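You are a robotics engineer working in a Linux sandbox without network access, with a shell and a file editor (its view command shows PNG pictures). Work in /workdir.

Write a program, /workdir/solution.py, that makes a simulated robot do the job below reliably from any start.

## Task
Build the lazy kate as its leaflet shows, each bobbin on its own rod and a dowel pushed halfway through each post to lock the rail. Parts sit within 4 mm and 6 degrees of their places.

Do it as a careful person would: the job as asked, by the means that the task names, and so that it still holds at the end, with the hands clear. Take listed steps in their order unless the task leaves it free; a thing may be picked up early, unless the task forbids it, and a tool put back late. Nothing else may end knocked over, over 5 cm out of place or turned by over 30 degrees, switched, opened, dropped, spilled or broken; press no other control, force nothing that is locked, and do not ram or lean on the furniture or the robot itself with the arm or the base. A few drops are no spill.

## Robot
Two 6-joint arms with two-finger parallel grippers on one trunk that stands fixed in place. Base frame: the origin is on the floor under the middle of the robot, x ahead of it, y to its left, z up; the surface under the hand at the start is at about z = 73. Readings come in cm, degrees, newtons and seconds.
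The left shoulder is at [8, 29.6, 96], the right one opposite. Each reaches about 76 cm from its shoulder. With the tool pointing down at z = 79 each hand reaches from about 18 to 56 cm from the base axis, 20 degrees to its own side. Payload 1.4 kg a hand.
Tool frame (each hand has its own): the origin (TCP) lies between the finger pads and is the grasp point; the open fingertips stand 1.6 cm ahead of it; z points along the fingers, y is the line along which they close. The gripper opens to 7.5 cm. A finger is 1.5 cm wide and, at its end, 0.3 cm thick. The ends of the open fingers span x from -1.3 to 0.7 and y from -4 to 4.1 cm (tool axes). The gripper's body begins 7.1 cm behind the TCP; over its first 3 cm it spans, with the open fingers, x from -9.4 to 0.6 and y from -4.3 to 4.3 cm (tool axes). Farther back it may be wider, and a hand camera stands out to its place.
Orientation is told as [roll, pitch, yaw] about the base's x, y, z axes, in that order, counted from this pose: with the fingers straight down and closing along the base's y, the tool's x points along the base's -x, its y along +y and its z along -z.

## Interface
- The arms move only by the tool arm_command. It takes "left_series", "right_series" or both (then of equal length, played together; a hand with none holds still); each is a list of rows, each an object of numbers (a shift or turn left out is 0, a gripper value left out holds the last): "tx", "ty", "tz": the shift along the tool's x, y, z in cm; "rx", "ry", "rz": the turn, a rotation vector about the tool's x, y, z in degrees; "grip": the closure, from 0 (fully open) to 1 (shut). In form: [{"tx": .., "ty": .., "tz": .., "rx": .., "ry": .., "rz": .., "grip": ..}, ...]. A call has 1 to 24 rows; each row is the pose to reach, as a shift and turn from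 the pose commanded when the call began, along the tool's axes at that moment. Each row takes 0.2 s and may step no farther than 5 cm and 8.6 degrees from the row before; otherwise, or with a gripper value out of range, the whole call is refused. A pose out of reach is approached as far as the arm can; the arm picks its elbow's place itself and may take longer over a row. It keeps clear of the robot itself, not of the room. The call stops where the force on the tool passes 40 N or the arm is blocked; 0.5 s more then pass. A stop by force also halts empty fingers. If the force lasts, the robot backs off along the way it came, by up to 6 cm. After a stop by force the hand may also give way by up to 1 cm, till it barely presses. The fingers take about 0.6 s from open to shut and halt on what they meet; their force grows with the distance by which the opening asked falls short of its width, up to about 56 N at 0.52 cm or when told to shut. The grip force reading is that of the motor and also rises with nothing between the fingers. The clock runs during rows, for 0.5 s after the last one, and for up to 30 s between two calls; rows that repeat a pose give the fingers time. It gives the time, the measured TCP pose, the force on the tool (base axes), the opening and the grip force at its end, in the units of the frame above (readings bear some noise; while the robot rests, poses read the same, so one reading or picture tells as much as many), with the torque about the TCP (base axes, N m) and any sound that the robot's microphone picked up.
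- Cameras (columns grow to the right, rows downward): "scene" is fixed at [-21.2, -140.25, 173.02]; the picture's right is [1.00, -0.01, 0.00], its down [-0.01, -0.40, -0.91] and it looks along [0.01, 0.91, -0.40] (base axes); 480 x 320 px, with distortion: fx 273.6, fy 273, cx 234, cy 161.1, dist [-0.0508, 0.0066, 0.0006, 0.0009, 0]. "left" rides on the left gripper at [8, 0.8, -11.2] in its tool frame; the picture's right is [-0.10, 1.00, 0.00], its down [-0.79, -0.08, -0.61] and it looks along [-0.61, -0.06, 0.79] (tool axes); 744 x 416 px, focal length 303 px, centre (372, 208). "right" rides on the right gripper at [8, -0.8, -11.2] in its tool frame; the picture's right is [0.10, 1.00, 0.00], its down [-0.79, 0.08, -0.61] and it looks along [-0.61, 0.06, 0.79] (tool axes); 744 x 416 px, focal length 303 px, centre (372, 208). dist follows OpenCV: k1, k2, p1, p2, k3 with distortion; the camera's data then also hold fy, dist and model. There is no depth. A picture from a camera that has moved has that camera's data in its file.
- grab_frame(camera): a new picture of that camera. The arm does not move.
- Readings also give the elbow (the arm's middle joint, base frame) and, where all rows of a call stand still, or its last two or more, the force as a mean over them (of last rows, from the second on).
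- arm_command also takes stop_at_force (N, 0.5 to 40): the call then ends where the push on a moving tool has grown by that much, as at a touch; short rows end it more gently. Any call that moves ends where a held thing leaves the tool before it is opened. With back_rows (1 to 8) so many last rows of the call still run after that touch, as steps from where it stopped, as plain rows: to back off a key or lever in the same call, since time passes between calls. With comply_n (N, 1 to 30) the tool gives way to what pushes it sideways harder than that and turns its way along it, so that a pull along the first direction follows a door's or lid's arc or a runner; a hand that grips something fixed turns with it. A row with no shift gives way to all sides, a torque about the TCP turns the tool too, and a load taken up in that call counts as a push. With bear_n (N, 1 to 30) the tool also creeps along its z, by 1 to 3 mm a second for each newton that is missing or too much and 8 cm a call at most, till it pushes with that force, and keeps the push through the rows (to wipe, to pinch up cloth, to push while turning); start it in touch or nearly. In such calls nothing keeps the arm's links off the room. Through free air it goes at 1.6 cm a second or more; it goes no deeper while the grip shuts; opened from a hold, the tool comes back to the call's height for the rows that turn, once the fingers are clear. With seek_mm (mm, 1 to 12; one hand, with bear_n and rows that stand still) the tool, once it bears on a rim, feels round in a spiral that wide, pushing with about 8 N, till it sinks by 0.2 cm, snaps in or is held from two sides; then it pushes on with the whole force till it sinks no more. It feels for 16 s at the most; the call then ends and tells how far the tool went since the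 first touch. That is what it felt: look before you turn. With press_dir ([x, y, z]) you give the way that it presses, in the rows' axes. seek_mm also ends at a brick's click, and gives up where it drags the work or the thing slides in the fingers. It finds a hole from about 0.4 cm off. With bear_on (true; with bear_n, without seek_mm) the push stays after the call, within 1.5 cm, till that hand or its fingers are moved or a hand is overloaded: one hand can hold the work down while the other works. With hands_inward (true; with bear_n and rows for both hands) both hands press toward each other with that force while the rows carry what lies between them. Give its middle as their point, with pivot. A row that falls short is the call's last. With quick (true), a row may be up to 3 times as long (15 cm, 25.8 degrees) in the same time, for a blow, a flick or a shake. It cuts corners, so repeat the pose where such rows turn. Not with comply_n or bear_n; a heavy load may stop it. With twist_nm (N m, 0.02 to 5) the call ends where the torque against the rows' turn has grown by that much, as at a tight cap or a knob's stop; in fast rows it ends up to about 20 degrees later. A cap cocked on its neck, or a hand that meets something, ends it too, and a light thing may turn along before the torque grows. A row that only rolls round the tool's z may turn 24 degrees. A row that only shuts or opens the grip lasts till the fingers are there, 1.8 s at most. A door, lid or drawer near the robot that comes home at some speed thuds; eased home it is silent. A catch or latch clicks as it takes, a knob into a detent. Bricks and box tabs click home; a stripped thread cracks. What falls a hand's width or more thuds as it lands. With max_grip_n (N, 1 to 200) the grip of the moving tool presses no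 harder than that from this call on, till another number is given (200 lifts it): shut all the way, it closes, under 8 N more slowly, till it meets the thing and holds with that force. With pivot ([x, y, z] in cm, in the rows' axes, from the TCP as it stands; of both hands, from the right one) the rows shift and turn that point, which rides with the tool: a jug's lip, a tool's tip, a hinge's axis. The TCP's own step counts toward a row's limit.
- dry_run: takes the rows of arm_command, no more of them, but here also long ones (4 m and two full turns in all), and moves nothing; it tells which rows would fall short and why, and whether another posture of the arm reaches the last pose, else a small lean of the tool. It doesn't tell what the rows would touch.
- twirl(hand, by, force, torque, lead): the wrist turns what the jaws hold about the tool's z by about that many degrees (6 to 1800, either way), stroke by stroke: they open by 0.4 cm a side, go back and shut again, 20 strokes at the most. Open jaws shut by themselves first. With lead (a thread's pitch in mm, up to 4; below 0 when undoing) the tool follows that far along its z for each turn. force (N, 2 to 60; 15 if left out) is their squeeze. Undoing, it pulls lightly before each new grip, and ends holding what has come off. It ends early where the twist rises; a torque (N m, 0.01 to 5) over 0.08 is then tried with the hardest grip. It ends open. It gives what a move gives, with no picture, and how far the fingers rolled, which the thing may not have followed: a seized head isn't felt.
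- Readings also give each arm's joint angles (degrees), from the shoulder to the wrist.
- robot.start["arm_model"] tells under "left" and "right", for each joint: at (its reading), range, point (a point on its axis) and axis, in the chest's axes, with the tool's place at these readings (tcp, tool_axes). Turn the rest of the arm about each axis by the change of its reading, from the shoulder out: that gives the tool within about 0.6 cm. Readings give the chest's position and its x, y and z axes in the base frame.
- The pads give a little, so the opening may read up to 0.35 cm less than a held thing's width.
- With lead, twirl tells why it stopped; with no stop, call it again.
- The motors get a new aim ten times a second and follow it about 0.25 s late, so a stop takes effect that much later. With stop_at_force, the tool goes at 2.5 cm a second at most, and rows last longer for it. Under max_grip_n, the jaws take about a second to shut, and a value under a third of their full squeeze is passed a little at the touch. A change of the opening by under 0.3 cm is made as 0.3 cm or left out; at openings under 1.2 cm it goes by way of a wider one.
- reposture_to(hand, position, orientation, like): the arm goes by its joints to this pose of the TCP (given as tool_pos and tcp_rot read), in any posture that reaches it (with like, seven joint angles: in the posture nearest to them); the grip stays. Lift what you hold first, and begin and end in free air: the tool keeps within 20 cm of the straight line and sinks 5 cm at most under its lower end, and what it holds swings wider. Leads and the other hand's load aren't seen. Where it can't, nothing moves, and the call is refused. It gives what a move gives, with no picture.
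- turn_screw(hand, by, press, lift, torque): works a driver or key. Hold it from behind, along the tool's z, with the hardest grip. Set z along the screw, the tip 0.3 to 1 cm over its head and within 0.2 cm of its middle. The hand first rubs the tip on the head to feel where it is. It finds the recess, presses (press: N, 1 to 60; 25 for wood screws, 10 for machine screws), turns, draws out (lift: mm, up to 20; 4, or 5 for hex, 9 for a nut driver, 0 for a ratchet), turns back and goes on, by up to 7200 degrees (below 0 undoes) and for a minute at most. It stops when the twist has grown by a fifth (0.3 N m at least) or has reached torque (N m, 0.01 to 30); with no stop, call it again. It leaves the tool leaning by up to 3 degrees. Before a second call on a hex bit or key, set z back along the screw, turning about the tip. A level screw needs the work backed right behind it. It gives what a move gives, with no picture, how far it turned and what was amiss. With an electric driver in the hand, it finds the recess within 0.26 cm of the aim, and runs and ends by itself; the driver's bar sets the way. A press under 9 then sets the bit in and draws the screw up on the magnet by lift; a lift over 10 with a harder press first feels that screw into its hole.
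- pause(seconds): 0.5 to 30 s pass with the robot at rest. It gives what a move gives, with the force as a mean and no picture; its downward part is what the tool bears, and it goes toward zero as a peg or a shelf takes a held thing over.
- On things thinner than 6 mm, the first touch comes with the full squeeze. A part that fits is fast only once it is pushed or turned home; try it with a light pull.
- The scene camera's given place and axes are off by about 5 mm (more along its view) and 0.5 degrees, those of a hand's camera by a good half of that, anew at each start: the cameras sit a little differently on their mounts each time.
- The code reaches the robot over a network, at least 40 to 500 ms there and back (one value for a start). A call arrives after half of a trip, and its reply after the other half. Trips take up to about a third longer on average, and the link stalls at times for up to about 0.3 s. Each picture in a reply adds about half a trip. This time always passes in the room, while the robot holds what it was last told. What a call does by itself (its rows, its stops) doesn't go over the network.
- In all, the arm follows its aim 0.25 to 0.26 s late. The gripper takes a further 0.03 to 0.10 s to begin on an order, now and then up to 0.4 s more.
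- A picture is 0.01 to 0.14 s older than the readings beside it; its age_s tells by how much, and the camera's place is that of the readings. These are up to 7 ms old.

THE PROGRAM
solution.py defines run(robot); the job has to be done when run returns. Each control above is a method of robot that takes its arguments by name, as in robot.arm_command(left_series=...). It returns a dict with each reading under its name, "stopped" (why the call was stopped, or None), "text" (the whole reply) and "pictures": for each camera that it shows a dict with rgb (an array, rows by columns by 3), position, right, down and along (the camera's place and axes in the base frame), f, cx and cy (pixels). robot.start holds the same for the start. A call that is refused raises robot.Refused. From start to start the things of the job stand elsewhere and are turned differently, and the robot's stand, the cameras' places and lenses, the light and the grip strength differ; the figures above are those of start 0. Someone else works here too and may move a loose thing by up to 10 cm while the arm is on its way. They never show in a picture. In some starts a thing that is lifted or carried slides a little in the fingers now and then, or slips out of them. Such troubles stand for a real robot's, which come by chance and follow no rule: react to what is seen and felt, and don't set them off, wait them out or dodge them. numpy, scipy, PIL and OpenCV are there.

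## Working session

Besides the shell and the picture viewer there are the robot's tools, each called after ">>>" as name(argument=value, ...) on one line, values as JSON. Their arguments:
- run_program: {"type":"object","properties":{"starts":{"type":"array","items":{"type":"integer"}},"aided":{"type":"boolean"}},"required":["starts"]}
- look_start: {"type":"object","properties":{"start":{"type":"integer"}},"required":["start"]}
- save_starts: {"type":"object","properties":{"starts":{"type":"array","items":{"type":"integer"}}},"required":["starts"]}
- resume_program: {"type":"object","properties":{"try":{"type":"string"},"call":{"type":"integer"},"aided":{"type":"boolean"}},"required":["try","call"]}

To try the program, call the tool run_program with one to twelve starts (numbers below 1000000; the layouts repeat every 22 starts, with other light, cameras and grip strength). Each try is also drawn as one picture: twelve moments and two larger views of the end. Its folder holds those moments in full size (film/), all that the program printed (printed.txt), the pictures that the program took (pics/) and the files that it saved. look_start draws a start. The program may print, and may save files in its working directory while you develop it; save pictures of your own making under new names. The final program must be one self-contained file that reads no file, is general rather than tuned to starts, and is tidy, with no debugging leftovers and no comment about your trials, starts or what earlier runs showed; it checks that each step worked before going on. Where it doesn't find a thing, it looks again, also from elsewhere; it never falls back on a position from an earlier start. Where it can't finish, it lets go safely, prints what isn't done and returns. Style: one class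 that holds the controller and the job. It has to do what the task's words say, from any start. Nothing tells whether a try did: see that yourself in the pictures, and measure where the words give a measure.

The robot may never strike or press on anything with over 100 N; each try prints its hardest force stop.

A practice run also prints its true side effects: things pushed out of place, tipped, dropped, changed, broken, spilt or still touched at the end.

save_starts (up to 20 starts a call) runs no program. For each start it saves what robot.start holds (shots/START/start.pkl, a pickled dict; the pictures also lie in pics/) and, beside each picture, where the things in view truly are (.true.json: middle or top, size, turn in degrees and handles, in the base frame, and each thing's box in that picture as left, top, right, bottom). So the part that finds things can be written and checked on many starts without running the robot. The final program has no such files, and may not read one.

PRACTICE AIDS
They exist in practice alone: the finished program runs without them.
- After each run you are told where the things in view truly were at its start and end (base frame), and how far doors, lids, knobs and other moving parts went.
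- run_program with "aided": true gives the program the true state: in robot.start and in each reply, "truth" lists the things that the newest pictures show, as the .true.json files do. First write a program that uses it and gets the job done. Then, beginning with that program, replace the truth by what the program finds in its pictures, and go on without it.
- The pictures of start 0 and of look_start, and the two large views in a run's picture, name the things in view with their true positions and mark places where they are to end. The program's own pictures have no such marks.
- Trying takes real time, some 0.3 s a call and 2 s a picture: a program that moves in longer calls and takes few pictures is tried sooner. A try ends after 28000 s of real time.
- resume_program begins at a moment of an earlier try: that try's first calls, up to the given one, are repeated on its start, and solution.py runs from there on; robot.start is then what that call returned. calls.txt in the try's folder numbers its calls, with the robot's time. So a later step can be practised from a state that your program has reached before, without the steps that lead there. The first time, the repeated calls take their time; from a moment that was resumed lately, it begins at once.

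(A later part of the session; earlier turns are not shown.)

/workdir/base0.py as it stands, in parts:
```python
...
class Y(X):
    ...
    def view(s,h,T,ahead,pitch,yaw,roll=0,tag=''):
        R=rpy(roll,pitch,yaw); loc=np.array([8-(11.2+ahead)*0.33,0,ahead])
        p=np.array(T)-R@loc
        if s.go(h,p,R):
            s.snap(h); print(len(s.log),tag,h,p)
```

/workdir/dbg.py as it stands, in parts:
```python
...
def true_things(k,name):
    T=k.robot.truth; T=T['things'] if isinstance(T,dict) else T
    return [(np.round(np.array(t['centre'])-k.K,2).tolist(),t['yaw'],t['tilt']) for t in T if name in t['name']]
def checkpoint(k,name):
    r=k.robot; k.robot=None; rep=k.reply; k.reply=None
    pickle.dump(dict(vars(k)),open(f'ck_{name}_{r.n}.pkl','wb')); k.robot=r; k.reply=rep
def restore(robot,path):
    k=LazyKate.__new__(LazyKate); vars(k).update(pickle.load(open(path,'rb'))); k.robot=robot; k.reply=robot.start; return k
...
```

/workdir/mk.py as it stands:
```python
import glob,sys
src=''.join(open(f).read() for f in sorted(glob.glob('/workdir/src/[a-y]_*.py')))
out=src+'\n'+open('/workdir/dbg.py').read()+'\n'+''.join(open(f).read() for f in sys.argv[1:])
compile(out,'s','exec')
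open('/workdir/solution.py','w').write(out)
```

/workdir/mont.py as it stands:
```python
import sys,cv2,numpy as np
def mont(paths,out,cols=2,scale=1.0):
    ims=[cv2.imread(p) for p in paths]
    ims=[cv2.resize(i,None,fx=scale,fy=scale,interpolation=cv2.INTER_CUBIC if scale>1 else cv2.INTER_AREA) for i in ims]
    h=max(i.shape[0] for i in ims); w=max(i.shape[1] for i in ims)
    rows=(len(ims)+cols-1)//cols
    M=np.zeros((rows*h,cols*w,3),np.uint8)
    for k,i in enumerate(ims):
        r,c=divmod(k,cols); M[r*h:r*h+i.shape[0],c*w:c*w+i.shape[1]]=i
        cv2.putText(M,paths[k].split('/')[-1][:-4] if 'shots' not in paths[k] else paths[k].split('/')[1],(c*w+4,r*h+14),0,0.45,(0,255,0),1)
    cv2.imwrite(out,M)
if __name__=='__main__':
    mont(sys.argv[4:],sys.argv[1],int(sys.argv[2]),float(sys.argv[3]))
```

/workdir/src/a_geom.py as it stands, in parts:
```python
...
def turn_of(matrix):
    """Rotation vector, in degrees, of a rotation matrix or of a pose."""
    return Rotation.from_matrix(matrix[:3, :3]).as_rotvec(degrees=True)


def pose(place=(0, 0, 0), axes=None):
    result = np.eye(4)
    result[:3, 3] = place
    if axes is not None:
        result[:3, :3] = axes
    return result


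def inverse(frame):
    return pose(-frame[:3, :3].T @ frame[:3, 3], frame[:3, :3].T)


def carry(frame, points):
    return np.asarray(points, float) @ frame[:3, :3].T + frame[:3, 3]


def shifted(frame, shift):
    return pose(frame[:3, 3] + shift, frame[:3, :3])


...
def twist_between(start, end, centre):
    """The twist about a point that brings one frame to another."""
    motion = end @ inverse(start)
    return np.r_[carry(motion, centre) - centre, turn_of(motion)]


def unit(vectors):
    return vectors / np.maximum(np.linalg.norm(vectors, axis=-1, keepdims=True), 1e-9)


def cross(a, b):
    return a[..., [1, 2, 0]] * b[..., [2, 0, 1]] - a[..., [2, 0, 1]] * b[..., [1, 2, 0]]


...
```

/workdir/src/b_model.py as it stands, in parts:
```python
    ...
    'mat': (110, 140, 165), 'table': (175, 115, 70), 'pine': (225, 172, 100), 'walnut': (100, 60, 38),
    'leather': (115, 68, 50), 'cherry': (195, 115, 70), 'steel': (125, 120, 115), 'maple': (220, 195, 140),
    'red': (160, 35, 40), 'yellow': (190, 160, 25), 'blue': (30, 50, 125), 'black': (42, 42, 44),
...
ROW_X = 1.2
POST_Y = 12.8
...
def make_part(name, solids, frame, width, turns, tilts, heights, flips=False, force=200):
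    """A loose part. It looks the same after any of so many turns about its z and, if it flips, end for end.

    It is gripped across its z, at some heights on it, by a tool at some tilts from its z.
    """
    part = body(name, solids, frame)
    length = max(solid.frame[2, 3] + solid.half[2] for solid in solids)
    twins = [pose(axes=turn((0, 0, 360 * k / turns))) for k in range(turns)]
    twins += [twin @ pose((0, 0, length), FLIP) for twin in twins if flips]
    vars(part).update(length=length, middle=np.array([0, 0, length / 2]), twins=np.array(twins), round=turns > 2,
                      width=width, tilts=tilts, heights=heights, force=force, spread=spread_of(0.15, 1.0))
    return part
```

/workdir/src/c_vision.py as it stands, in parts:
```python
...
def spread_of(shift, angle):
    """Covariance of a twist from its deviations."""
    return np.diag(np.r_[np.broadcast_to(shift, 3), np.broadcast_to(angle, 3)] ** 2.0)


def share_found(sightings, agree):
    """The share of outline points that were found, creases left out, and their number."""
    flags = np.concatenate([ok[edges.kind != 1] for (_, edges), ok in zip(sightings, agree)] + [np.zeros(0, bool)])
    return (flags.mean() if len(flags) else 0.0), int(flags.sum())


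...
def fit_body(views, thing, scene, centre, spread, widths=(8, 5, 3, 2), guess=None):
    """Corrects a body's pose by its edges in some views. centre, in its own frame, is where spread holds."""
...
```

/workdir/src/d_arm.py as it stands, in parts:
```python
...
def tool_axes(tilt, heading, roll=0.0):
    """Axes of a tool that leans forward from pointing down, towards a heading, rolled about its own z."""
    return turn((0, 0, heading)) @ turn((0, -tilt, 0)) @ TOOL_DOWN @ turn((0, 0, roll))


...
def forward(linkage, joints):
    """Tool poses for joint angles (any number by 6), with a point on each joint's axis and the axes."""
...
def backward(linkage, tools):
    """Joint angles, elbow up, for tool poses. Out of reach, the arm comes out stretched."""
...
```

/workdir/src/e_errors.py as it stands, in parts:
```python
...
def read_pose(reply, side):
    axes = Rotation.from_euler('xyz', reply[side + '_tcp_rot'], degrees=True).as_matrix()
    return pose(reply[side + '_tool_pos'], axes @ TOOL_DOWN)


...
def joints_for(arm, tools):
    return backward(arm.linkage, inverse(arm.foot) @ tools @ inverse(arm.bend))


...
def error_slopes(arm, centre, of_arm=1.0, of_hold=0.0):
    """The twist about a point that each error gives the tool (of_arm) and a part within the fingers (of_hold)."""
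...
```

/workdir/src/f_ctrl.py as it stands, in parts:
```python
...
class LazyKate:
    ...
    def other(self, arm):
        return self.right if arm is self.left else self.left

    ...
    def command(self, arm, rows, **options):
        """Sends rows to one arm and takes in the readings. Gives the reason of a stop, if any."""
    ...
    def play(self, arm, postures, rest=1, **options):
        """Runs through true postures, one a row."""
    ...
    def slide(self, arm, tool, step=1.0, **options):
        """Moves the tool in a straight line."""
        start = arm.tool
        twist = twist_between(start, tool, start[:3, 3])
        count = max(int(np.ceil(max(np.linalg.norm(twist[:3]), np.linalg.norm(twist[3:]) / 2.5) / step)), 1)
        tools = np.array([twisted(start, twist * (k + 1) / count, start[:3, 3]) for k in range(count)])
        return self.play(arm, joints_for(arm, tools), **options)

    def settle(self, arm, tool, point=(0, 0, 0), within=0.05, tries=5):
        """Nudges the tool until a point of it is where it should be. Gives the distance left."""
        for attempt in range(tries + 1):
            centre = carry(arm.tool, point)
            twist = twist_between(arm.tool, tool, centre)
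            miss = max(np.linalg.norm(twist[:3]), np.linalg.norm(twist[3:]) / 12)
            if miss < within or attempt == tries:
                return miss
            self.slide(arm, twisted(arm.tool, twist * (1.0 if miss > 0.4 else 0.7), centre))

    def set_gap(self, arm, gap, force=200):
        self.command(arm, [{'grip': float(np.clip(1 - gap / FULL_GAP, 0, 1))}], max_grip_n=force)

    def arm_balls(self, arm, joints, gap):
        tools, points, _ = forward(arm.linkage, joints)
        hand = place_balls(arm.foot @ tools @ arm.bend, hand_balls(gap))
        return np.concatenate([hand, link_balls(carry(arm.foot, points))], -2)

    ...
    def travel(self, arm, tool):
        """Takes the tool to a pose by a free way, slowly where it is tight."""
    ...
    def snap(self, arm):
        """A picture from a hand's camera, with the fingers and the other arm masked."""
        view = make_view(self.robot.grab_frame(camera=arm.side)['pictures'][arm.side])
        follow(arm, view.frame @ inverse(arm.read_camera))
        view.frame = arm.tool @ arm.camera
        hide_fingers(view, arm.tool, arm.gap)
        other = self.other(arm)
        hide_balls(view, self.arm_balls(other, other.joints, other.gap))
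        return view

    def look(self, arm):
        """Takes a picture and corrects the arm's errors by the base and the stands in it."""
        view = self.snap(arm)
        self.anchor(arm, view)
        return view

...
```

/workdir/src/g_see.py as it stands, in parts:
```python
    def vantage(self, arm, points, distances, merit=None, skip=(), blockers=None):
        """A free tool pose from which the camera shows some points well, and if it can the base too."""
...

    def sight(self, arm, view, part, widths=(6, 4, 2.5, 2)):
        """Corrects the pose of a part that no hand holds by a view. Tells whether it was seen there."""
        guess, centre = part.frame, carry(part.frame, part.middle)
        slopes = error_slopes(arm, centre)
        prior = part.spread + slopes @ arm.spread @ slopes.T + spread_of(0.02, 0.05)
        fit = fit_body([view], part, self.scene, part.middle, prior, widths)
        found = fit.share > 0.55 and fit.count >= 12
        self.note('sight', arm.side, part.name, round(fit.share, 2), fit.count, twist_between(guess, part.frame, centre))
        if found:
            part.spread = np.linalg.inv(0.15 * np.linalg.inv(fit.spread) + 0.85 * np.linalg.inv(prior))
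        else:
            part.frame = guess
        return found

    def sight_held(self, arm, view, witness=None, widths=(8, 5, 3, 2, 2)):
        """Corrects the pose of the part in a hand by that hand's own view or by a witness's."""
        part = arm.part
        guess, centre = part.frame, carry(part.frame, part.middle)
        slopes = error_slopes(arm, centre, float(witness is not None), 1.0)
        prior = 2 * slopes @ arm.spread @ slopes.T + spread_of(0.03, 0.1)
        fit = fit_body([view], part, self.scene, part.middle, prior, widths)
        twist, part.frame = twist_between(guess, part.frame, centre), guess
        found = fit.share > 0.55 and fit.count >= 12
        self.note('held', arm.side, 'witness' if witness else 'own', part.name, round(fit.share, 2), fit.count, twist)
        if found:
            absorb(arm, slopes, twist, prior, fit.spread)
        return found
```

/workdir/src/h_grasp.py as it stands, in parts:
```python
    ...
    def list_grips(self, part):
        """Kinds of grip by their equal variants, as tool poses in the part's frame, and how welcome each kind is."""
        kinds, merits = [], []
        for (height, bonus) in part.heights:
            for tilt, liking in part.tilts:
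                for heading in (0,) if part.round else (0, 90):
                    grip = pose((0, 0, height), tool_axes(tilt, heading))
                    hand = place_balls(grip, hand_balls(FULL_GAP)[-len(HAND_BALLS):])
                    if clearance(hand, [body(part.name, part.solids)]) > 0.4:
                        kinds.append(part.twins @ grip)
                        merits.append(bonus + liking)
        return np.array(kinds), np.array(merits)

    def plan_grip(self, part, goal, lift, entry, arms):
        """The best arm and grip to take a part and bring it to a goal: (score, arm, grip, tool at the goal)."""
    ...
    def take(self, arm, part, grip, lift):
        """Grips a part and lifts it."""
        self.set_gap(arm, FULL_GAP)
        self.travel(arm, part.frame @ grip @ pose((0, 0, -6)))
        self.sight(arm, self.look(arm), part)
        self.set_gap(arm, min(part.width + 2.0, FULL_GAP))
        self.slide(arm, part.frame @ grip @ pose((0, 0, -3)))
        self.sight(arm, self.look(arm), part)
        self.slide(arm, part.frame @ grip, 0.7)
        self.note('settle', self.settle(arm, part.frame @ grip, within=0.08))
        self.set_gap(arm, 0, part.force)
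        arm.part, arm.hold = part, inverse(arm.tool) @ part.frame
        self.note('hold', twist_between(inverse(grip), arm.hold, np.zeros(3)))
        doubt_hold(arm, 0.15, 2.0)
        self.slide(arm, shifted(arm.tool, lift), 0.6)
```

```bash
cd /workdir; grep -E "plan|ERR|TEXT|held|bear|hold|Trace|Error|anchor.* 0\.[0-6]" runs/011_start0/notes.txt | cut -c1-520; ls runs/011_start0/pics | tail -30 | grep png | tr '\n' ' '
```

```text
[0] plan 10.061005118725346 left grip [0.  0.  8.5] toolz [ 0.77  0.   -0.64] -> [ 0.66 -0.38 -0.64] cpu 0.03033310999999994
[3] anchor left 1.0 104 [ 0.04 -0.05 -0.02  0.04 -0.04 -0.  ]
[6] anchor left 0.98 125 [ 0.01 -0.    0.    0.01 -0.05 -0.01]
[10] hold [ 0.04 -0.03 -0.05 -0.01  0.4  -0.1 ]
[12] anchor left 0.95 35 [ 0.    0.02  0.02  0.05  0.03 -0.02]
[12] held left own rod 0.78 54 [-0.09  0.05  0.    0.12  1.01 -0.01]
[16] anchor left 1.0 49 [ 0.02  0.07 -0.02  0.02 -0.05 -0.01]
[16] held left own rod 0.56 38 [ 0.05  0.    0.   -0.04  0.04 -0.  ]
[17] anchor right 0.92 185 [-0.05 -0.04 -0.    0.02  0.02  0.04]
[17] held left witness rod 0.68 39 [ 0.04 -0.02  0.07 -0.28 -0.46  0.01]
[17] ERR tip [ 0.21  0.   -0.07 -0.32 -0.55  0.17] mid [ 1.33 -6.96 11.82] [([10.0, 30.5, 7.5], -90.0, 0), ([1.4, -7.0, 12.1], -120.0, 1)]
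[21] anchor left 1.0 78 [-0.04  0.03  0.01  0.    0.05 -0.09]
[21] held left own rod 0.49 34 [-0.    0.01  0.   -0.03  0.06 -0.  ]
[22] anchor right 0.93 186 [-0.01 -0.03  0.01 -0.01 -0.02  0.01]
[22] held left witness rod 0.67 37 [-0.01  0.   -0.12  0.22  0.38 -0.01]
[22] ERR tip [-0.05 -0.04 -0.18  0.03  0.    0.  ] mid [ 1.15 -7.05 10.12] [([10.0, 30.5, 7.5], -90.0, 0), ([1.2, -7.1, 10.5], -120.0, 0)]
[23] t=155.3 left n=3 {'bear_n': 12, 'seek_mm': 4} last=[0 0 0 0 0 0] tool=[ 1.15 -6.97  8.58] F=[-2.7, 1.6, 11.9] gap=0.66 stop=None the left tool went since the first touch: [0.0, 0.06, -0.02]
[23]    TEXT ['left_mean force: [-3.34, 2.61, 8.93]', 'right_mean force: [0.68, 0.32, -0.21]', 'the left tool went since the first touch: [0.0, 0.06, -0.02]']
[24] anchor left 0.92 97 [ 0.06  0.03  0.1  -0.15 -0.31 -0.21]
[25] anchor right 0.95 188 [-0.08  0.01 -0.04  0.07 -0.11 -0.06]
[25] held left own rod 0.46 22 [ 0.01  0.    0.   -0.1   0.09 -0.03]
[25] held left witness rod 0.49 19 [-0.14  0.1  -0.02 -0.06 -0.09  0.05]
[25] ERR goal [ 0.61 -0.41 -0.4  -2.6  -3.88  0.58] mid [ 1.26 -7.06  7.62] [([10.0, 30.5, 7.5], -90.0, 0), ([1.2, -7.0, 8.0], -120.0, 1)]
[28] anchor left 0.94 149 [-0.13  0.06 -0.03  0.18  0.28  0.07]
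[29] anchor right 0.97 191 [-0.05  0.   -0.03  0.05 -0.08 -0.05]
[29] ERR goal [ 0.14 -0.15 -0.2  -2.56 -1.74  0.53] mid [ 1.11 -6.8   7.87] [([10.0, 30.5, 7.5], -90.0, 0), ([1.2, -6.8, 8.0], -120.0, 2)]
[29] plan 10.362165484336446 left grip [0. 0. 7.] toolz [ 0.62  0.17 -0.77] -> [ 0.56 -0.32 -0.77] cpu 0.034757069999999946
[32] anchor left 0.99 147 [-0.01  0.03 -0.01  0.1  -0.    0.13]
[38] hold [ 0.05  0.04 -0.01 -0.05 -0.08  0.02]
[40] anchor left 0.96 110 [ 0.02  0.03 -0.05  0.02  0.02  0.  ]
[40] held left own rod 1.0 54 [-0.01 -0.02  0.12  0.12 -0.07  0.  ]
[49] anchor left 0.99 133 [-0.03  0.06 -0.08  0.07  0.11 -0.08]
[49] held left own rod 0.5 27 [-0.02 -0.02 -0.    0.01 -0.08 -0.  ]
[50] anchor right 0.96 96 [-0.01  0.04  0.12  0.14 -0.08  0.19]
[50] held left witness rod 1.0 46 [ 0.01 -0.01  0.03 -0.15 -0.21 -0.  ]
[50] ERR tip [-0.17  0.01 -0.27 -0.07  0.07 -0.15] mid [ 1.04  0.02 11.63] [([10.0, 37.0, 7.5], -90.0, 0), ([1.1, -0.1, 11.6], -135.0, 0), ([1.2, -6.8, 8.0], -120.0, 2)]
[56] anchor left 0.96 144 [ 0.04  0.01 -0.04 -0.04 -0.02 -0.11]
[56] held left own rod 0.41 22 [-0.01 -0.02 -0.    0.05 -0.05 -0.  ]
[57] anchor right 0.96 96 [ 0.01 -0.    0.01 -0.02  0.01  0.02]
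[57] held left witness rod 0.84 38 [-0.   -0.    0.    0.05  0.07  0.  ]
[57] ERR tip [ 0.04  0.01 -0.07  0.09  0.04  0.06] mid [ 1.25 -0.   10.23] [([10.0, 37.0, 7.5], -90.0, 0), ([1.3, -0.1, 10.2], -135.0, 0), ([1.2, -6.8, 8.0], -120.0, 2)]
[58] t=215.1 left n=3 {'bear_n': 12, 'seek_mm': 4} last=[0 0 0 0 0 0] tool=[ 1.21 -0.07  7.43] F=[-1.0, 0.4, 8.0] gap=0.68 stop=None the left tool went since the first touch: [0.0, -0.03, 0.0]
[58]    TEXT ['left_mean force: [-3.63, 1.9, 9.06]', 'right_mean force: [-0.19, -0.06, 0.92]', 'the left tool went since the first touch: [0.0, -0.03, 0.0]']
[59] anchor left 0.88 161 [ 0.05 -0.01  0.02 -0.06 -0.13 -0.04]
[60] anchor right 0.97 95 [-0.   -0.01 -0.   -0.01  0.01  0.  ]
[60] held left own rod 0.36 13 [-0.02 -0.02 -0.    0.05 -0.09  0.  ]
[60] held left witness rod 0.8 24 [-0.03  0.03  0.01  0.35  0.5   0.02]
[60] ERR goal [ 0.2  -0.11 -0.12 -0.71 -1.55 -0.47] mid [ 1.19 -0.01  7.97] [([10.0, 37.0, 7.5], -90.0, 0), ([1.3, -0.1, 8.0], -135.0, 0), ([1.2, -6.9, 8.0], -120.0, 2)]
[63] anchor left 0.97 173 [ 0.02  0.02 -0.04 -0.04  0.08 -0.11]
[64] anchor right 0.96 94 [ 0.02 -0.01 -0.    0.    0.01  0.01]
[64] ERR goal [ 0.02 -0.05 -0.3  -0.12  0.05 -0.47] mid [ 1.23 -0.04  7.8 ] [([10.0, 37.0, 7.5], -90.0, 0), ([1.3, -0.1, 8.0], -135.0, 0), ([1.2, -6.9, 8.0], -120.0, 2)]
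[64] plan 9.488908180322635 left grip [0. 0. 7.] toolz [ 0.74  0.2  -0.64] -> [ 0.77  0.   -0.64] cpu 0.02633720999999989
[67] anchor left 0.99 133 [-0.06  0.03  0.02 -0.    0.02  0.19]
[70] anchor left 0.98 181 [-0.04  0.02  0.01 -0.04  0.07  0.12]
[77] hold [ 0.08  0.04 -0.   -0.16  0.07  0.01]
[79] anchor left 0.92 76 [ 0.02 -0.05 -0.01 -0.05 -0.03 -0.03]
[79] held left own rod 0.76 41 [-0.06 -0.04 -0.    0.28  0.23  0.  ]
[85] anchor left 0.96 133 [-0.03 -0.03 -0.08  0.02  0.02 -0.04]
[85] held left own rod 0.85 46 [-0.04 -0.02  0.   -0.07 -0.21  0.01]
[86] anchor right 0.98 117 [ 0.05 -0.   -0.04 -0.01 -0.04  0.03]
[86] held left witness rod 1.0 38 [-0.1   0.01  0.22 -0.06 -0.72 -0.01]
[86] ERR tip [-0.1  -0.06  0.05 -0.03 -0.12  0.  ] mid [ 1.08  6.94 11.95] [([1.2, 6.9, 12.0], -105.0, 0), ([1.3, -0.1, 8.0], -135.0, 0), ([1.2, -6.9, 8.0], -120.0, 2)]
[93] anchor left 0.91 138 [-0.    0.14  0.03 -0.04  0.17 -0.18]
[93] held left own rod 0.65 34 [ 0.01  0.02 -0.    0.06 -0.07 -0.02]
[94] anchor right 0.98 117 [ 0.02 -0.05 -0.02  0.05 -0.03  0.07]
[94] held left witness rod 0.74 29 [-0.02 -0.    0.   -0.04 -0.47  0.  ]
[94] ERR tip [-0.04  0.02 -0.15  0.05  0.22 -0.09] mid [ 1.19  7.01 10.15] [([1.3, 7.0, 10.2], -105.0, 0), ([1.3, -0.1, 8.0], -135.0, 0), ([1.2, -6.9, 8.0], -120.0, 2)]
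[95] t=279.2 left n=3 {'bear_n': 12, 'seek_mm': 4} last=[0 0 0 0 0 0] tool=[1.33 6.99 7.17] F=[-4.1, 1.9, 14.2] gap=0.68 stop=None the left tool went since the first touch: [0.07, 0.07, -0.03]
[95]    TEXT ['left_mean force: [-3.26, 1.05, 8.75]', 'right_mean force: [0.34, 0.21, -1.19]', 'the left tool went since the first touch: [0.07, 0.07, -0.03]']
[96] anchor left 0.91 164 [ 0.12  0.04  0.1   0.02 -0.4   0.23]
[97] anchor right 0.97 117 [-0.01 -0.03 -0.01  0.08 -0.08  0.04]
[97] held left own rod 0.53 18 [-0.02 -0.02 -0.   -0.01 -0.03 -0.  ]
[97] held left witness rod 0.09 2 [-0.1   0.02 -0.01 -0.03 -0.63  0.01]
[97] ERR goal [ 0.95 -0.   -0.06 -1.   -6.43  1.3 ] mid [1.29 7.1  7.89] [([1.4, 7.0, 8.0], -103.0, 2), ([1.2, -0.1, 8.0], -135.0, 0), ([1.0, -6.8, 8.0], -120.0, 3)]
[100] anchor left 0.94 248 [-0.05  0.08 -0.06  0.01  0.3  -0.19]
[101] anchor right 0.98 118 [ 0.   -0.02 -0.01  0.05 -0.05  0.01]
[101] ERR goal [-0.06 -0.02 -0.23 -0.   -0.25  1.6 ] mid [1.11 6.98 7.87] [([1.2, 6.9, 8.0], -103.0, 0), ([1.2, -0.1, 8.0], -135.0, 0), ([1.0, -6.8, 8.0], -120.0, 3)]
178_left.png 179_right.png 182_left.png 183_right.png 187_left.png 190_left.png 200_left.png 206_left.png 207_right.png 215_left.png 216_right.png 219_left.png 220_right.png 223_left.png 224_right.png 
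```

```bash
cd /workdir; P=runs/011_start0/pics; ls $P | grep png | tr '\n' ' '; python mont.py v/m.png 2 1.25 $P/136_left.png $P/137_right.png $P/174_left.png $P/175_right.png $P/219_left.png $P/220_right.png 2>&1 | tail -1
```

```text
109_right.png 112_left.png 116_left.png 123_left.png 128_left.png 129_right.png 134_left.png 135_right.png 138_left.png 139_right.png 142_left.png 143_right.png 147_left.png 150_left.png 156_left.png 166_left.png 167_right.png 173_left.png 175_right.png 178_left.png 179_right.png 182_left.png 183_right.png 187_left.png 190_left.png 200_left.png 206_left.png 207_right.png 215_left.png 216_right.png 219_left.png 220_right.png 223_left.png 224_right.png 
```

```bash
cd /workdir; P=runs/011_start0/pics; python mont.py v/m.png 2 1.25 $P/134_left.png $P/135_right.png $P/173_left.png $P/175_right.png $P/223_left.png $P/224_right.png 2>&1 | tail -1
```

```text
(no output)
```

View /workdir/v/m.png

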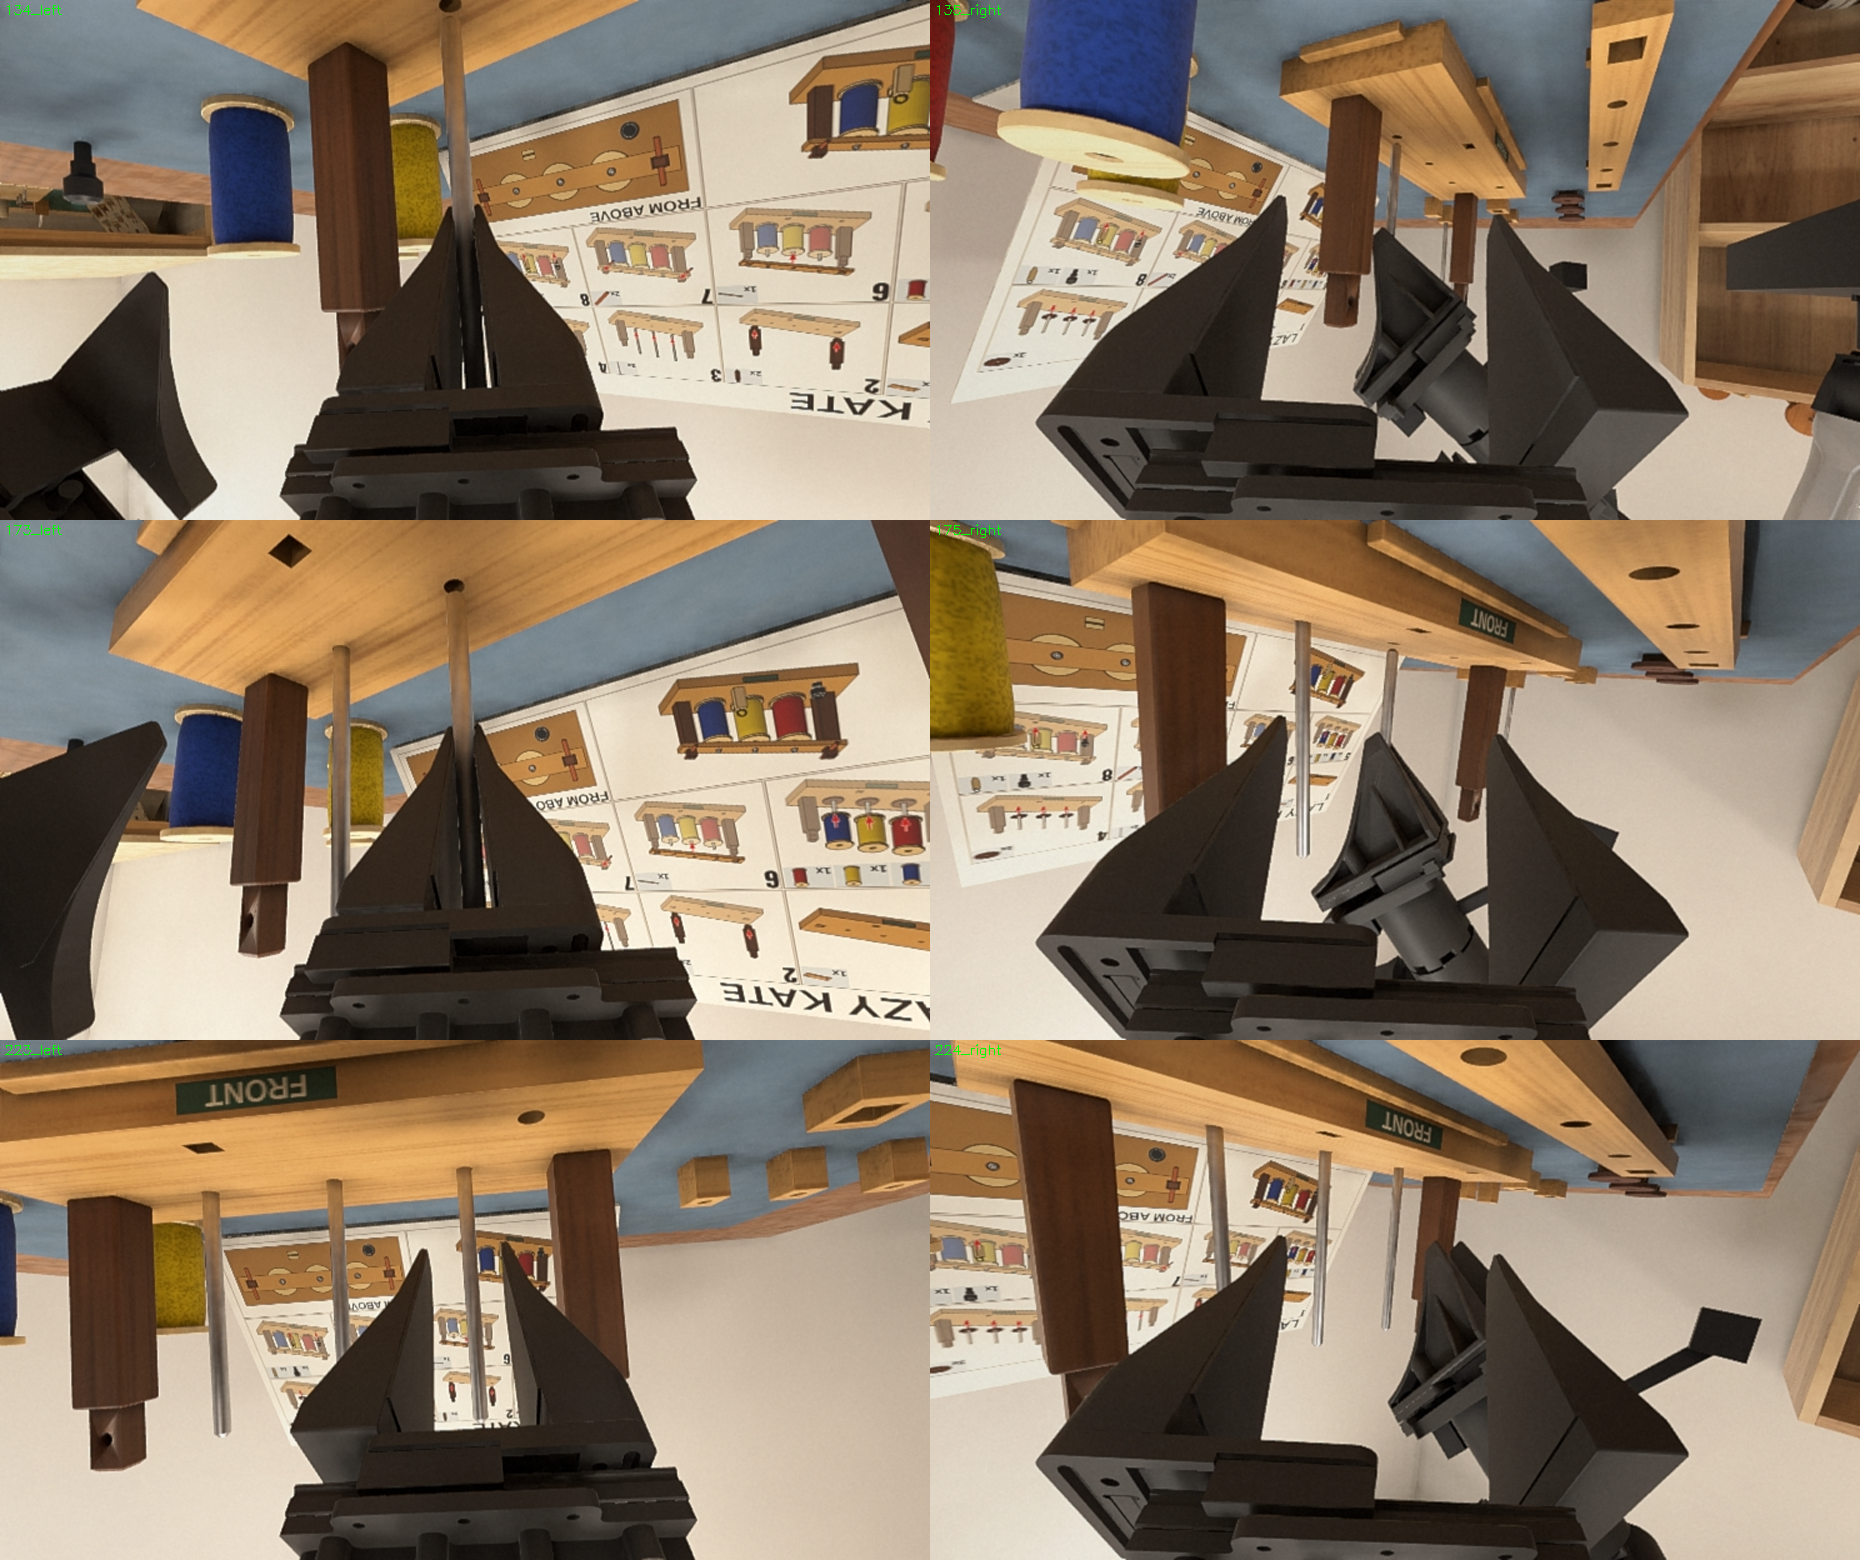

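```bash
cd /workdir; grep -E "bear_n" runs/009_start0/notes.txt | cut -c300-700; cat > x3.py <<'E'
def main(robot):
    k=restore(robot,'/workdir/runs/009_start0/ck_post_89.pkl')
    arm=k.left; rng=np.random.default_rng(0)
    k.travel(arm,pose((0,2,24),tool_axes(50,-30)))
    robot.arm_command(left_series=[{'tz':0.0}]*6)
    robot.reposture_to(hand='left',position=k.reply['left_tool_pos'],orientation=k.reply['left_tcp_rot'])
    cmd=read_pose(k.reply,'left'); c0=cmd.copy()
    def send(aims):
        nonlocal cmd
        st=[inverse(cmd)@a for a in aims]
        k.command(arm,[dict(zip(('tx','ty','tz','rx','ry','rz'),np.r_[s[:3,3],turn_of(s)].tolist())) for s in st]); cmd=aims[-1]
        return twist_between(cmd,arm.read,cmd[:3,3])
    for meth in 'ABCDE':
        E=[]
        for i in range(7):
            tgt=shifted(c0,rng.uniform(-1,1,3)*(1 if i%2 else .3)); q=backward(arm.linkage,tgt)
            F=lambda d:forward(arm.linkage,q+d)[0]
            if meth=='A': e=send([tgt]*2)
            if meth=='B': e=send([tgt]*12)
            if meth=='C': e=send([F(a*np.array([1,.7,-1,1.5,2,2])) for a in (.6,.6,-.45,-.45,.3,.3,-.2,-.2,.1,0)])
            if meth=='D': e=send([F(a*np.array([1,.7,-1,1.5,2,2])) for a in (.8,-.7,.6,-.5,.4,-.3,.2,-.1,0)])
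            if meth=='E': e=send([shifted(tgt,Z*a) for a in (1.5,1.5,1.3,1.1,.9,.7,.5,.3,.15,0)])
            E.append(e)
        k.note('RES',meth,'\n',np.array(E))
    for i in range(6): k.note('RES still',send([cmd]*2))
    for i in range(3):
        r=robot.pause(seconds=1); k.note('RES pause',twist_between(cmd,read_pose(r,'left'),cmd[:3,3]))
E
python mk.py xlib.py x3.py
```

```text
nded pose is now the measured one left joints allow a turn about the tool's z of: [160.0, -80.0] | the left tool went since the first touch: [0.19, -0.11, -1.6] | stopped in row 3 (left hand): it sank and bears again, or is held from two sides; the commanded pose is now the measured one
ed pose is now the measured one left joints allow a turn about the tool's z of: [130.0, -110.0] | the left tool went since the first touch: [0.32, 0.02, -1.78] | stopped in row 3 (left hand): it sank and bears again, or is held from two sides; the commanded pose is now the measured one
```

>>> resume_program(try="009_start0", call=89)

```text
start 0: the program ran to its end; ended at 208 s after 47 calls; force stops 0; side effects: none; picture: runs/012_start0/film.png
truly, at the start (base frame, cm): steel bobbin rod middle [56.5, 45.0, 81.4], turned -90.0 degrees; leather brake washer middle [36.5, 46.0, 74.9], turned -90.0 degrees; red plying bobbin middle [66.3, -20.8, 78.9], turned -77.0 degrees; steel bobbin rod middle [56.5, 38.5, 81.4], turned -90.0 degrees; leather brake washer middle [36.5, 38.5, 74.9], turned -90.0 degrees; yellow plying bobbin middle [59.4, -11.7, 78.9], turned 57.0 degrees; steel bobbin rod middle [56.5, 32.0, 81.4], turned -90.0 degrees; leather brake washer middle [36.5, 31.0, 74.9], turned -90.0 degrees; blue plying bobbin middle [50.0, -17.8, 78.9], turned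 162.0 degrees; end post middle [46.5, 43.0, 82.3], turned -90.0 degrees; locking dowel middle [34.0, -16.0, 75.4], turned -90.0 degrees; end post middle [46.5, 34.0, 82.3], turned -90.0 degrees; locking dowel middle [34.0, -22.0, 75.4], turned -90.0 degrees; top rail middle [32.5, 8.0, 75.3], turned -90.0 degrees; wooden yarn guide middle [56.5, -29.0, 78.3], turned -90.0 degrees; black tension peg middle [44.3, -31.5, 76.2], turned 7.0 degrees
truly, at the end (base frame, cm): steel bobbin rod middle [56.5, 45.0, 81.4], turned -90.0 degrees; leather brake washer middle [36.5, 46.0, 74.9], turned -90.0 degrees; red plying bobbin middle [66.3, -20.8, 78.9], turned -77.0 degrees; steel bobbin rod middle [56.5, 38.5, 81.4], turned -90.0 degrees; leather brake washer middle [36.5, 38.5, 74.9], turned -90.0 degrees; yellow plying bobbin middle [59.4, -11.7, 78.9], turned 57.0 degrees; steel bobbin rod middle [56.5, 32.0, 81.4], turned -90.0 degrees; leather brake washer middle [36.5, 31.0, 74.9], turned -90.0 degrees; blue plying bobbin middle [50.0, -17.8, 78.9], turned 162.0 degrees; end post middle [47.7, 20.8, 82.7], turned -90.0 degrees; end post middle [47.7, -4.8, 82.7], turned -90.0 degrees; top rail middle [32.5, 8.0, 75.3], turned -90.0 degrees; wooden yarn guide middle [56.5, -29.0, 78.3], turned -90.0 degrees; black tension peg middle [44.3, -31.5, 76.2], turned 7.0 degrees; lazy kate base middle [46.5, 8.0, 75.1], turned -90.0 degrees; blue work board middle [55.5, 8.0, 74.9], turned -90.0 degrees
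calls 47 real 23 cpu 0
```

```bash
cd /workdir; grep -v "t=" runs/012_start0/notes.txt | cut -c1-200
```

```text
[10] RES A 
 [[-0.09  0.06  0.11  0.05  0.09 -0.1 ]
 [ 0.18 -0.04 -0.01 -0.2  -0.23  0.12]
 [-0.14  0.1  -0.13  0.14  0.38  0.22]
 [-0.02  0.06  0.05 -0.02  0.24  0.25]
 [ 0.11 -0.03 -0.03  0.01 -0.12 -0.32]
 [-0.02 -0.12 -0.02 -0.01  0.12  0.12]
 [-0.17  0.01 -0.07  0.15  0.26 -0.3 ]]
[17] RES B 
 [[ 0.04 -0.1  -0.09  0.01 -0.12 -0.12]
 [-0.01 -0.02 -0.01 -0.14 -0.38 -0.22]
 [-0.13  0.05 -0.02  0.1   0.18  0.1 ]
 [-0.15  0.06 -0.11  0.1   0.17 -0.1 ]
 [-0.03 -0.04 -0.2  -0.05 -0.09 -0.1 ]
 [ 0.05  0.01 -0.31 -0.16 -0.02  0.25]
 [-0.14  0.01 -0.06  0.05  0.09 -0.4 ]]
[24] RES C 
 [[ 0.02 -0.06  0.04  0.18 -0.21 -0.1 ]
 [-0.01  0.01  0.04  0.07 -0.15  0.15]
 [-0.02  0.    0.01 -0.06  0.03  0.02]
 [-0.04  0.04 -0.03  0.15  0.14  0.18]
 [-0.    0.04  0.04  0.11 -0.06  0.05]
 [-0.09 -0.03  0.05 -0.11  0.06 -0.05]
 [-0.12 -0.02  0.04 -0.05 -0.09 -0.1 ]]
[31] RES D 
 [[ 0.03 -0.03 -0.07  0.06 -0.03 -0.12]
 [-0.02 -0.08  0.04 -0.05 -0.09 -0.  ]
 [-0.07 -0.07 -0.04  0.06 -0.03 -0.12]
 [-0.13 -0.06 -0.03 -0.15 -0.14  0.12]
 [-0.02 -0.04 -0.09 -0.01  0.12 -0.08]
 [-0.05 -0.02 -0.02 -0.16 -0.02 -0.15]
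 [ 0.05 -0.04  0.02  0.22 -0.01 -0.27]]
[38] RES E 
 [[-0.08 -0.    0.09  0.26  0.2  -0.15]
 [-0.16  0.04  0.14  0.38  0.13 -0.4 ]
 [-0.12  0.03  0.08  0.16  0.02  0.15]
 [-0.12  0.04  0.14  0.11  0.06  0.28]
 [-0.12  0.07  0.05  0.16  0.02 -0.25]
 [-0.12 -0.02  0.08  0.16  0.02 -0.25]
 [-0.14  0.01  0.09  0.21  0.11 -0.15]]
[39] RES still [-0.14  0.01  0.08  0.21  0.11 -0.05]
[40] RES still [-0.14  0.01  0.07  0.21  0.11 -0.05]
[41] RES still [-0.14  0.02  0.06  0.21  0.11 -0.05]
[42] RES still [-0.15  0.02  0.05  0.21  0.11 -0.05]
[43] RES still [-0.15  0.02  0.05  0.21  0.11 -0.05]
[44] RES still [-0.15  0.02  0.04  0.21  0.11 -0.05]
[45] RES pause [-0.16  0.02  0.02  0.21  0.11 -0.05]
[46] RES pause [-0.16  0.03  0.02  0.21  0.11 -0.05]
[47] RES pause [-0.16  0.03  0.01  0.21  0.11 -0.05]
```

```bash
cd /workdir
python - <<'E'
s=open('src/f_ctrl.py').read()
a=s.index('    def settle('); b=s.index('    def set_gap(')
s=s[:a]+'''    def approach(self, arm, tool, way, beyond=0.0, **options):
        """Backs off and comes up to a pose along a way: the joints' friction then leaves the same error each time."""
        marks = [-1.0, -1.5, -1.4, -1.1, -0.85, -0.6, -0.4, -0.2, 0.0, *np.linspace(0, beyond, int(beyond / 0.2) + 1)[1:]]
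        return self.play(arm, joints_for(arm, np.array([shifted(tool, way * mark) for mark in marks])), rest=0, **options)

    def bear(self, arm, way, force, rows=3, **options):
        """Pushes along a way with a force."""
        return self.command(arm, [{}] * rows, bear_n=force, press_dir=(way @ arm.tool[:3, :3]).tolist(), **options)

'''+s[b:]
open('src/f_ctrl.py','w').write(s)
s=open('src/g_see.py').read()
a=s.index('    def sight(self'); b=s.index('    def sight_held(')
s=s[:a]+'''    def sight(self, part, views, widths=(6, 4, 2.5, 2)):
        """Corrects the pose of a part that no hand holds by some views. Tells whether it was seen there."""
        before, centre = part.frame, carry(part.frame, part.middle)
        slopes = error_slopes(views[0].arm, centre)
        prior = part.spread + 0.3 * slopes @ views[0].arm.spread @ slopes.T + spread_of(0.005, 0.02)
        fit = fit_body(views, part, self.scene, part.middle, prior, widths, part.rest)
        found = fit.share > 0.5 and fit.count >= 12
        self.note('sight', part.name, round(fit.share, 2), fit.count, twist_between(part.rest, part.frame, centre))
        if not found:
            part.frame = before
        return found

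'''+s[b:]
open('src/g_see.py','w').write(s)
s=open('src/f_ctrl.py').read()
s=s.replace("        view.frame = arm.tool @ arm.camera\n        hide_fingers","        view.arm, view.frame = arm, arm.tool @ arm.camera\n        hide_fingers")
open('src/f_ctrl.py','w').write(s)
s=open('src/h_grasp.py').read()
s=s.replace("self.sight(arm, self.look(arm), part)","self.sight(part, [self.look(arm)])")
s=s.replace("        self.note('settle', self.settle(arm, part.frame @ grip, within=0.08))\n","")
s=s.replace("for (height, bonus) in part.heights:","for height, depth, bonus in part.heights:").replace("grip = pose((0, 0, height), tool_axes(tilt, heading))","grip = pose((0, 0, height), tool_axes(tilt, heading)) @ pose((0, 0, -depth))")
s=s.replace("self.slide(arm, part.frame @ grip, 0.7)","self.slide(arm, part.frame @ grip, 0.6)")
open('src/h_grasp.py','w').write(s)
s=open('src/c_vision.py').read()
s=s.replace('''def share_found(''','''def wobble(lever, shift, angle):
    """Covariance of the twist about a point when a body moves and turns about a pivot; lever leads from it there."""
    transfer = np.eye(6)
    transfer[:3, 3:] = np.radians(cross(np.eye(3), np.asarray(lever, float))).T
    return transfer @ spread_of(shift, angle) @ transfer.T


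def share_found(''')
open('src/c_vision.py','w').write(s)
s=open('src/b_model.py').read()
s=s.replace("spread=spread_of(0.15, 1.0))","rest=frame,\n                      spread=spread_of(0.1, 1.0))").replace("'steel': (125, 120, 115)","'steel': (130, 112, 96)")
open('src/b_model.py','w').write(s)
E
cat > xlib2.py <<'E'
def upgrade(k):
    for p in k.parts:
        if not hasattr(p,'rest'): p.rest=p.frame; p.heights=[(h,0,b) for h,b in p.heights]; p.spread=spread_of((.1,.1,.03),(.5,.5,2))
    for p,y in zip(k.rods,(-7,0,7)): p.rest=pose((ROW_X,y,.5),p.frame[:3,:3]*0+np.eye(3)); p.frame=p.rest; p.spread=wobble(6.5*Z,(.03,.03,.02),(2,2,.01))
    for p,y in zip(k.posts,(-POST_Y,POST_Y)): p.rest=pose((ROW_X,y,.6)); p.frame=p.rest; p.spread=wobble(6.5*Z,(.04,.04,.02),(1,1,1))
    for p in k.washers: p.heights=[(.25,1.0,0)]; p.tilts=[(40,0),(45,0),(50,0)]
def text(k): k.note('   TEXT',[l for l in k.reply['text'].split('\n') if 'mean' in l or ':' not in l or 'went' in l or 'sound' in l])
def both(k,arm,oth,partners):
    vs=[k.look(arm),k.look(oth)]
    if arm.part: k.sight_held(arm,vs[0]); k.sight_held(arm,vs[1],oth)
    for p in partners: k.sight(p,vs)
    return vs
def hover(k,part,goal,lift,way,travel,arms,tip,name,partners=(),shift=lambda:np.zeros(3),rounds=3):
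    t0=time.process_time()
    score,arm,grip,end=k.plan_grip(part,goal,lift,-way*(travel+2),arms)
    k.note('plan',score,arm.side,'grip',grip[:3,3],'toolz',(part.frame@grip)[:3,2],'->',end[:3,2],'cpu',time.process_time()-t0)
    goal=end@inverse(grip); oth=k.other(arm)
    k.travel(oth,home(k,oth))
    k.take(arm,part,grip,lift)
    v=k.look(arm); k.sight_held(arm,v)
    above=shifted(goal,-way*(travel+2.5))
    hj=joints_for(arm,np.array([shifted(end,-way*(travel+2.5)),shifted(end,-way*travel/2),end]))
    blockers=k.arm_balls(arm,hj,part.width+2).reshape(-1,4)
    mouth=carry(shifted(goal,-way*travel),tip); own=unit((mouth-(end@arm.camera)[:3,3])*(1,1,0))
    w=k.vantage(oth,[mouth+way*.2,mouth-way*1,mouth-way*3],(22,26,31),lambda r:3*np.linalg.norm(cross(r,own),axis=1),[part,*partners],blockers)
    k.travel(oth,w)
    k.travel(arm,above@inverse(arm.hold))
    for gap in [1.2]+[.35]*(rounds-1):
        tgt=shifted(goal,-way*(travel+gap)+shift())
        k.approach(arm,tgt@inverse(arm.hold),way)
        both(k,arm,oth,partners)
        tgt=shifted(goal,-way*(travel+gap)+shift())
        k.note('ERR tip',twist_between(tgt,part.frame,carry(part.frame,tip)),'mid',carry(part.frame,part.middle),true_things(k,name),'shift',shift())
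    return arm,oth,goal
def home(k,arm):
    s=1 if arm is k.left else -1
    return arm.foot@pose((28,34*s,102),tool_axes(15,-10*s))
def status(k,part,goal,tip,name,what=''):
    k.note('ERR',what,twist_between(goal,part.frame,carry(part.frame,tip)),'mid',carry(part.frame,part.middle),true_things(k,name))
def release(k,arm):
    part=arm.part; arm.part=None; k.set_gap(arm,min(part.width+2,7.5)); k.slide(arm,arm.tool@pose((0,0,-6)),.8)
E
cat > x4.py <<'E'
def main(robot):
    k=restore(robot,'/workdir/runs/011_start0/ck_rods_101.pkl'); upgrade(k)
    O=np.zeros(3)
    for part,rod in zip(k.washers,k.rods):
        shift=lambda:carry(rod.frame,15*Z)-carry(rod.rest,15*Z)
        arm,oth,goal=hover(k,part,rod.rest@pose((0,0,6.0)),3*Z,-Z,9.0,[k.left],O,'washer',[rod],shift)
        k.approach(arm,shifted(goal,9.0*Z+shift())@inverse(arm.hold),-Z,1.0,stop_at_force=12); status(k,part,shifted(goal,8*Z),O,'washer','in')
        k.slide(arm,goal@inverse(arm.hold),.6,stop_at_force=12); both(k,arm,oth,[rod]); status(k,part,goal,O,'washer','down')
        release(k,arm); part.rest=part.frame=rod.rest@pose((0,0,1.9)); both(k,arm,oth,[part]); status(k,part,part.rest,O,'washer','end')
    checkpoint(k,'washers')
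    for name,rod in zip(('blue','yellow','red'),k.rods):
        part=k.bobbins[name]
        shift=lambda:carry(rod.frame,15*Z)-carry(rod.rest,15*Z)
        arm,oth,goal=hover(k,part,rod.rest@pose((0,0,2.4)),3*Z,-Z,12.6,[k.right],O,name,[rod],shift)
        checkpoint(k,name)
        k.approach(arm,shifted(goal,12.6*Z+shift())@inverse(arm.hold),-Z,1.0,stop_at_force=12); both(k,arm,oth,[rod]); status(k,part,shifted(goal,11.6*Z),O,name,'in')
        if k.slide(arm,shifted(goal,.5*Z)@inverse(arm.hold),.6,stop_at_force=12): return
        k.bear(arm,-Z,6); text(k); both(k,arm,oth,[rod]); status(k,part,goal,O,name,'down')
        release(k,arm); part.rest=part.frame=rod.rest@pose((0,0,2.4)); both(k,arm,oth,[part]); status(k,part,part.rest,O,name,'end')
    checkpoint(k,'bobbins')
E
python mk.py xlib2.py x4.py; wc -l runs/011_start0/calls.txt; tail -2 runs/011_start0/calls.txt
```

```text
190 runs/011_start0/calls.txt
189 283.6 s grab_frame
190 284.0 s grab_frame
```

>>> resume_program(try="011_start0", call=190, aided=true)

```text
start 0: the program ran to its end; ended at 284 s after 0 calls; force stops 0; side effects: none; picture: runs/013_start0/film.png
truly, at the start (base frame, cm): steel bobbin rod middle [56.5, 45.0, 81.4], turned -90.0 degrees; leather brake washer middle [36.5, 46.0, 74.9], turned -90.0 degrees; red plying bobbin middle [66.3, -20.8, 78.9], turned -77.0 degrees; steel bobbin rod middle [56.5, 38.5, 81.4], turned -90.0 degrees; leather brake washer middle [36.5, 38.5, 74.9], turned -90.0 degrees; yellow plying bobbin middle [59.4, -11.7, 78.9], turned 57.0 degrees; steel bobbin rod middle [56.5, 32.0, 81.4], turned -90.0 degrees; leather brake washer middle [36.5, 31.0, 74.9], turned -90.0 degrees; blue plying bobbin middle [50.0, -17.8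, 78.9], turned 162.0 degrees; end post middle [46.5, 43.0, 82.3], turned -90.0 degrees; locking dowel middle [34.0, -16.0, 75.4], turned -90.0 degrees; end post middle [46.5, 34.0, 82.3], turned -90.0 degrees; locking dowel middle [34.0, -22.0, 75.4], turned -90.0 degrees; top rail middle [32.5, 8.0, 75.3], turned -90.0 degrees; wooden yarn guide middle [56.5, -29.0, 78.3], turned -90.0 degrees; black tension peg middle [44.3, -31.5, 76.2], turned 7.0 degrees
truly, at the end (base frame, cm): steel bobbin rod middle [47.5, 15.1, 81.9], turned -101.0 degrees; leather brake washer middle [36.5, 46.0, 74.9], turned -90.0 degrees; red plying bobbin middle [66.3, -20.8, 78.9], turned -77.0 degrees; steel bobbin rod middle [47.7, 7.9, 81.9], turned -135.0 degrees; leather brake washer middle [36.5, 38.5, 74.9], turned -90.0 degrees; yellow plying bobbin middle [59.4, -11.7, 78.9], turned 57.0 degrees; steel bobbin rod middle [47.6, 1.2, 81.9], turned -120.0 degrees; leather brake washer middle [36.5, 31.0, 74.9], turned -90.0 degrees; blue plying bobbin middle [50.0, -17.8, 78.9], turned 162.0 degrees; end post middle [47.7, 20.8, 82.7], turned -90.0 degrees; end post middle [47.8, -4.9, 82.7], turned -90.0 degrees; top rail middle [32.5, 8.0, 75.3], turned -90.0 degrees; wooden yarn guide middle [56.5, -29.0, 78.3], turned -90.0 degrees; black tension peg middle [44.3, -31.5, 76.2], turned 7.0 degrees; lazy kate base middle [46.5, 7.9, 75.1], turned -90.0 degrees; blue work board middle [55.5, 8.0, 74.9], turned -90.0 degrees
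st recent call last):
  File "solution.py", line 1176, in run
    try: main(rec)
         ~~~~^^^^^
  File "solution.py", line 1227, in main
    arm,oth,goal=hover(k,part,rod.rest@pose((0,0,6.0)),3*Z,-Z,9.0,[k.left],O,'washer',[rod],shift)
                 ~~~~~^^^^^^^^^^^^^^^^^^^^^^^^^^^^^^^^^^^^^^^^^^^^^^^^^^^^^^^^^^^^^^^^^^^^^^^^^^^^
  File "solution.py", line 1196, in hover
    k.note('plan',score,arm.side,'grip',grip[:3,3],'toolz',(part.frame@grip)[:3,2],'->',end[:3,2],'cpu',time.process_time()-t0)
                        ^^^^^^^^
AttributeError: 'NoneType' object has no attribute 'side'

calls 0 real 0 cpu 0
```

```bash
cd /workdir; grep -E "plan|ERR|TEXT|held|bear|stop_at|hold|sight|Trace|Error|anchor.* 0\.[0-6]" runs/013_start0/notes.txt | cut -c1-260 | head -150
```

```text
Traceback (most recent call last):
AttributeError: 'NoneType' object has no attribute 'side'
```

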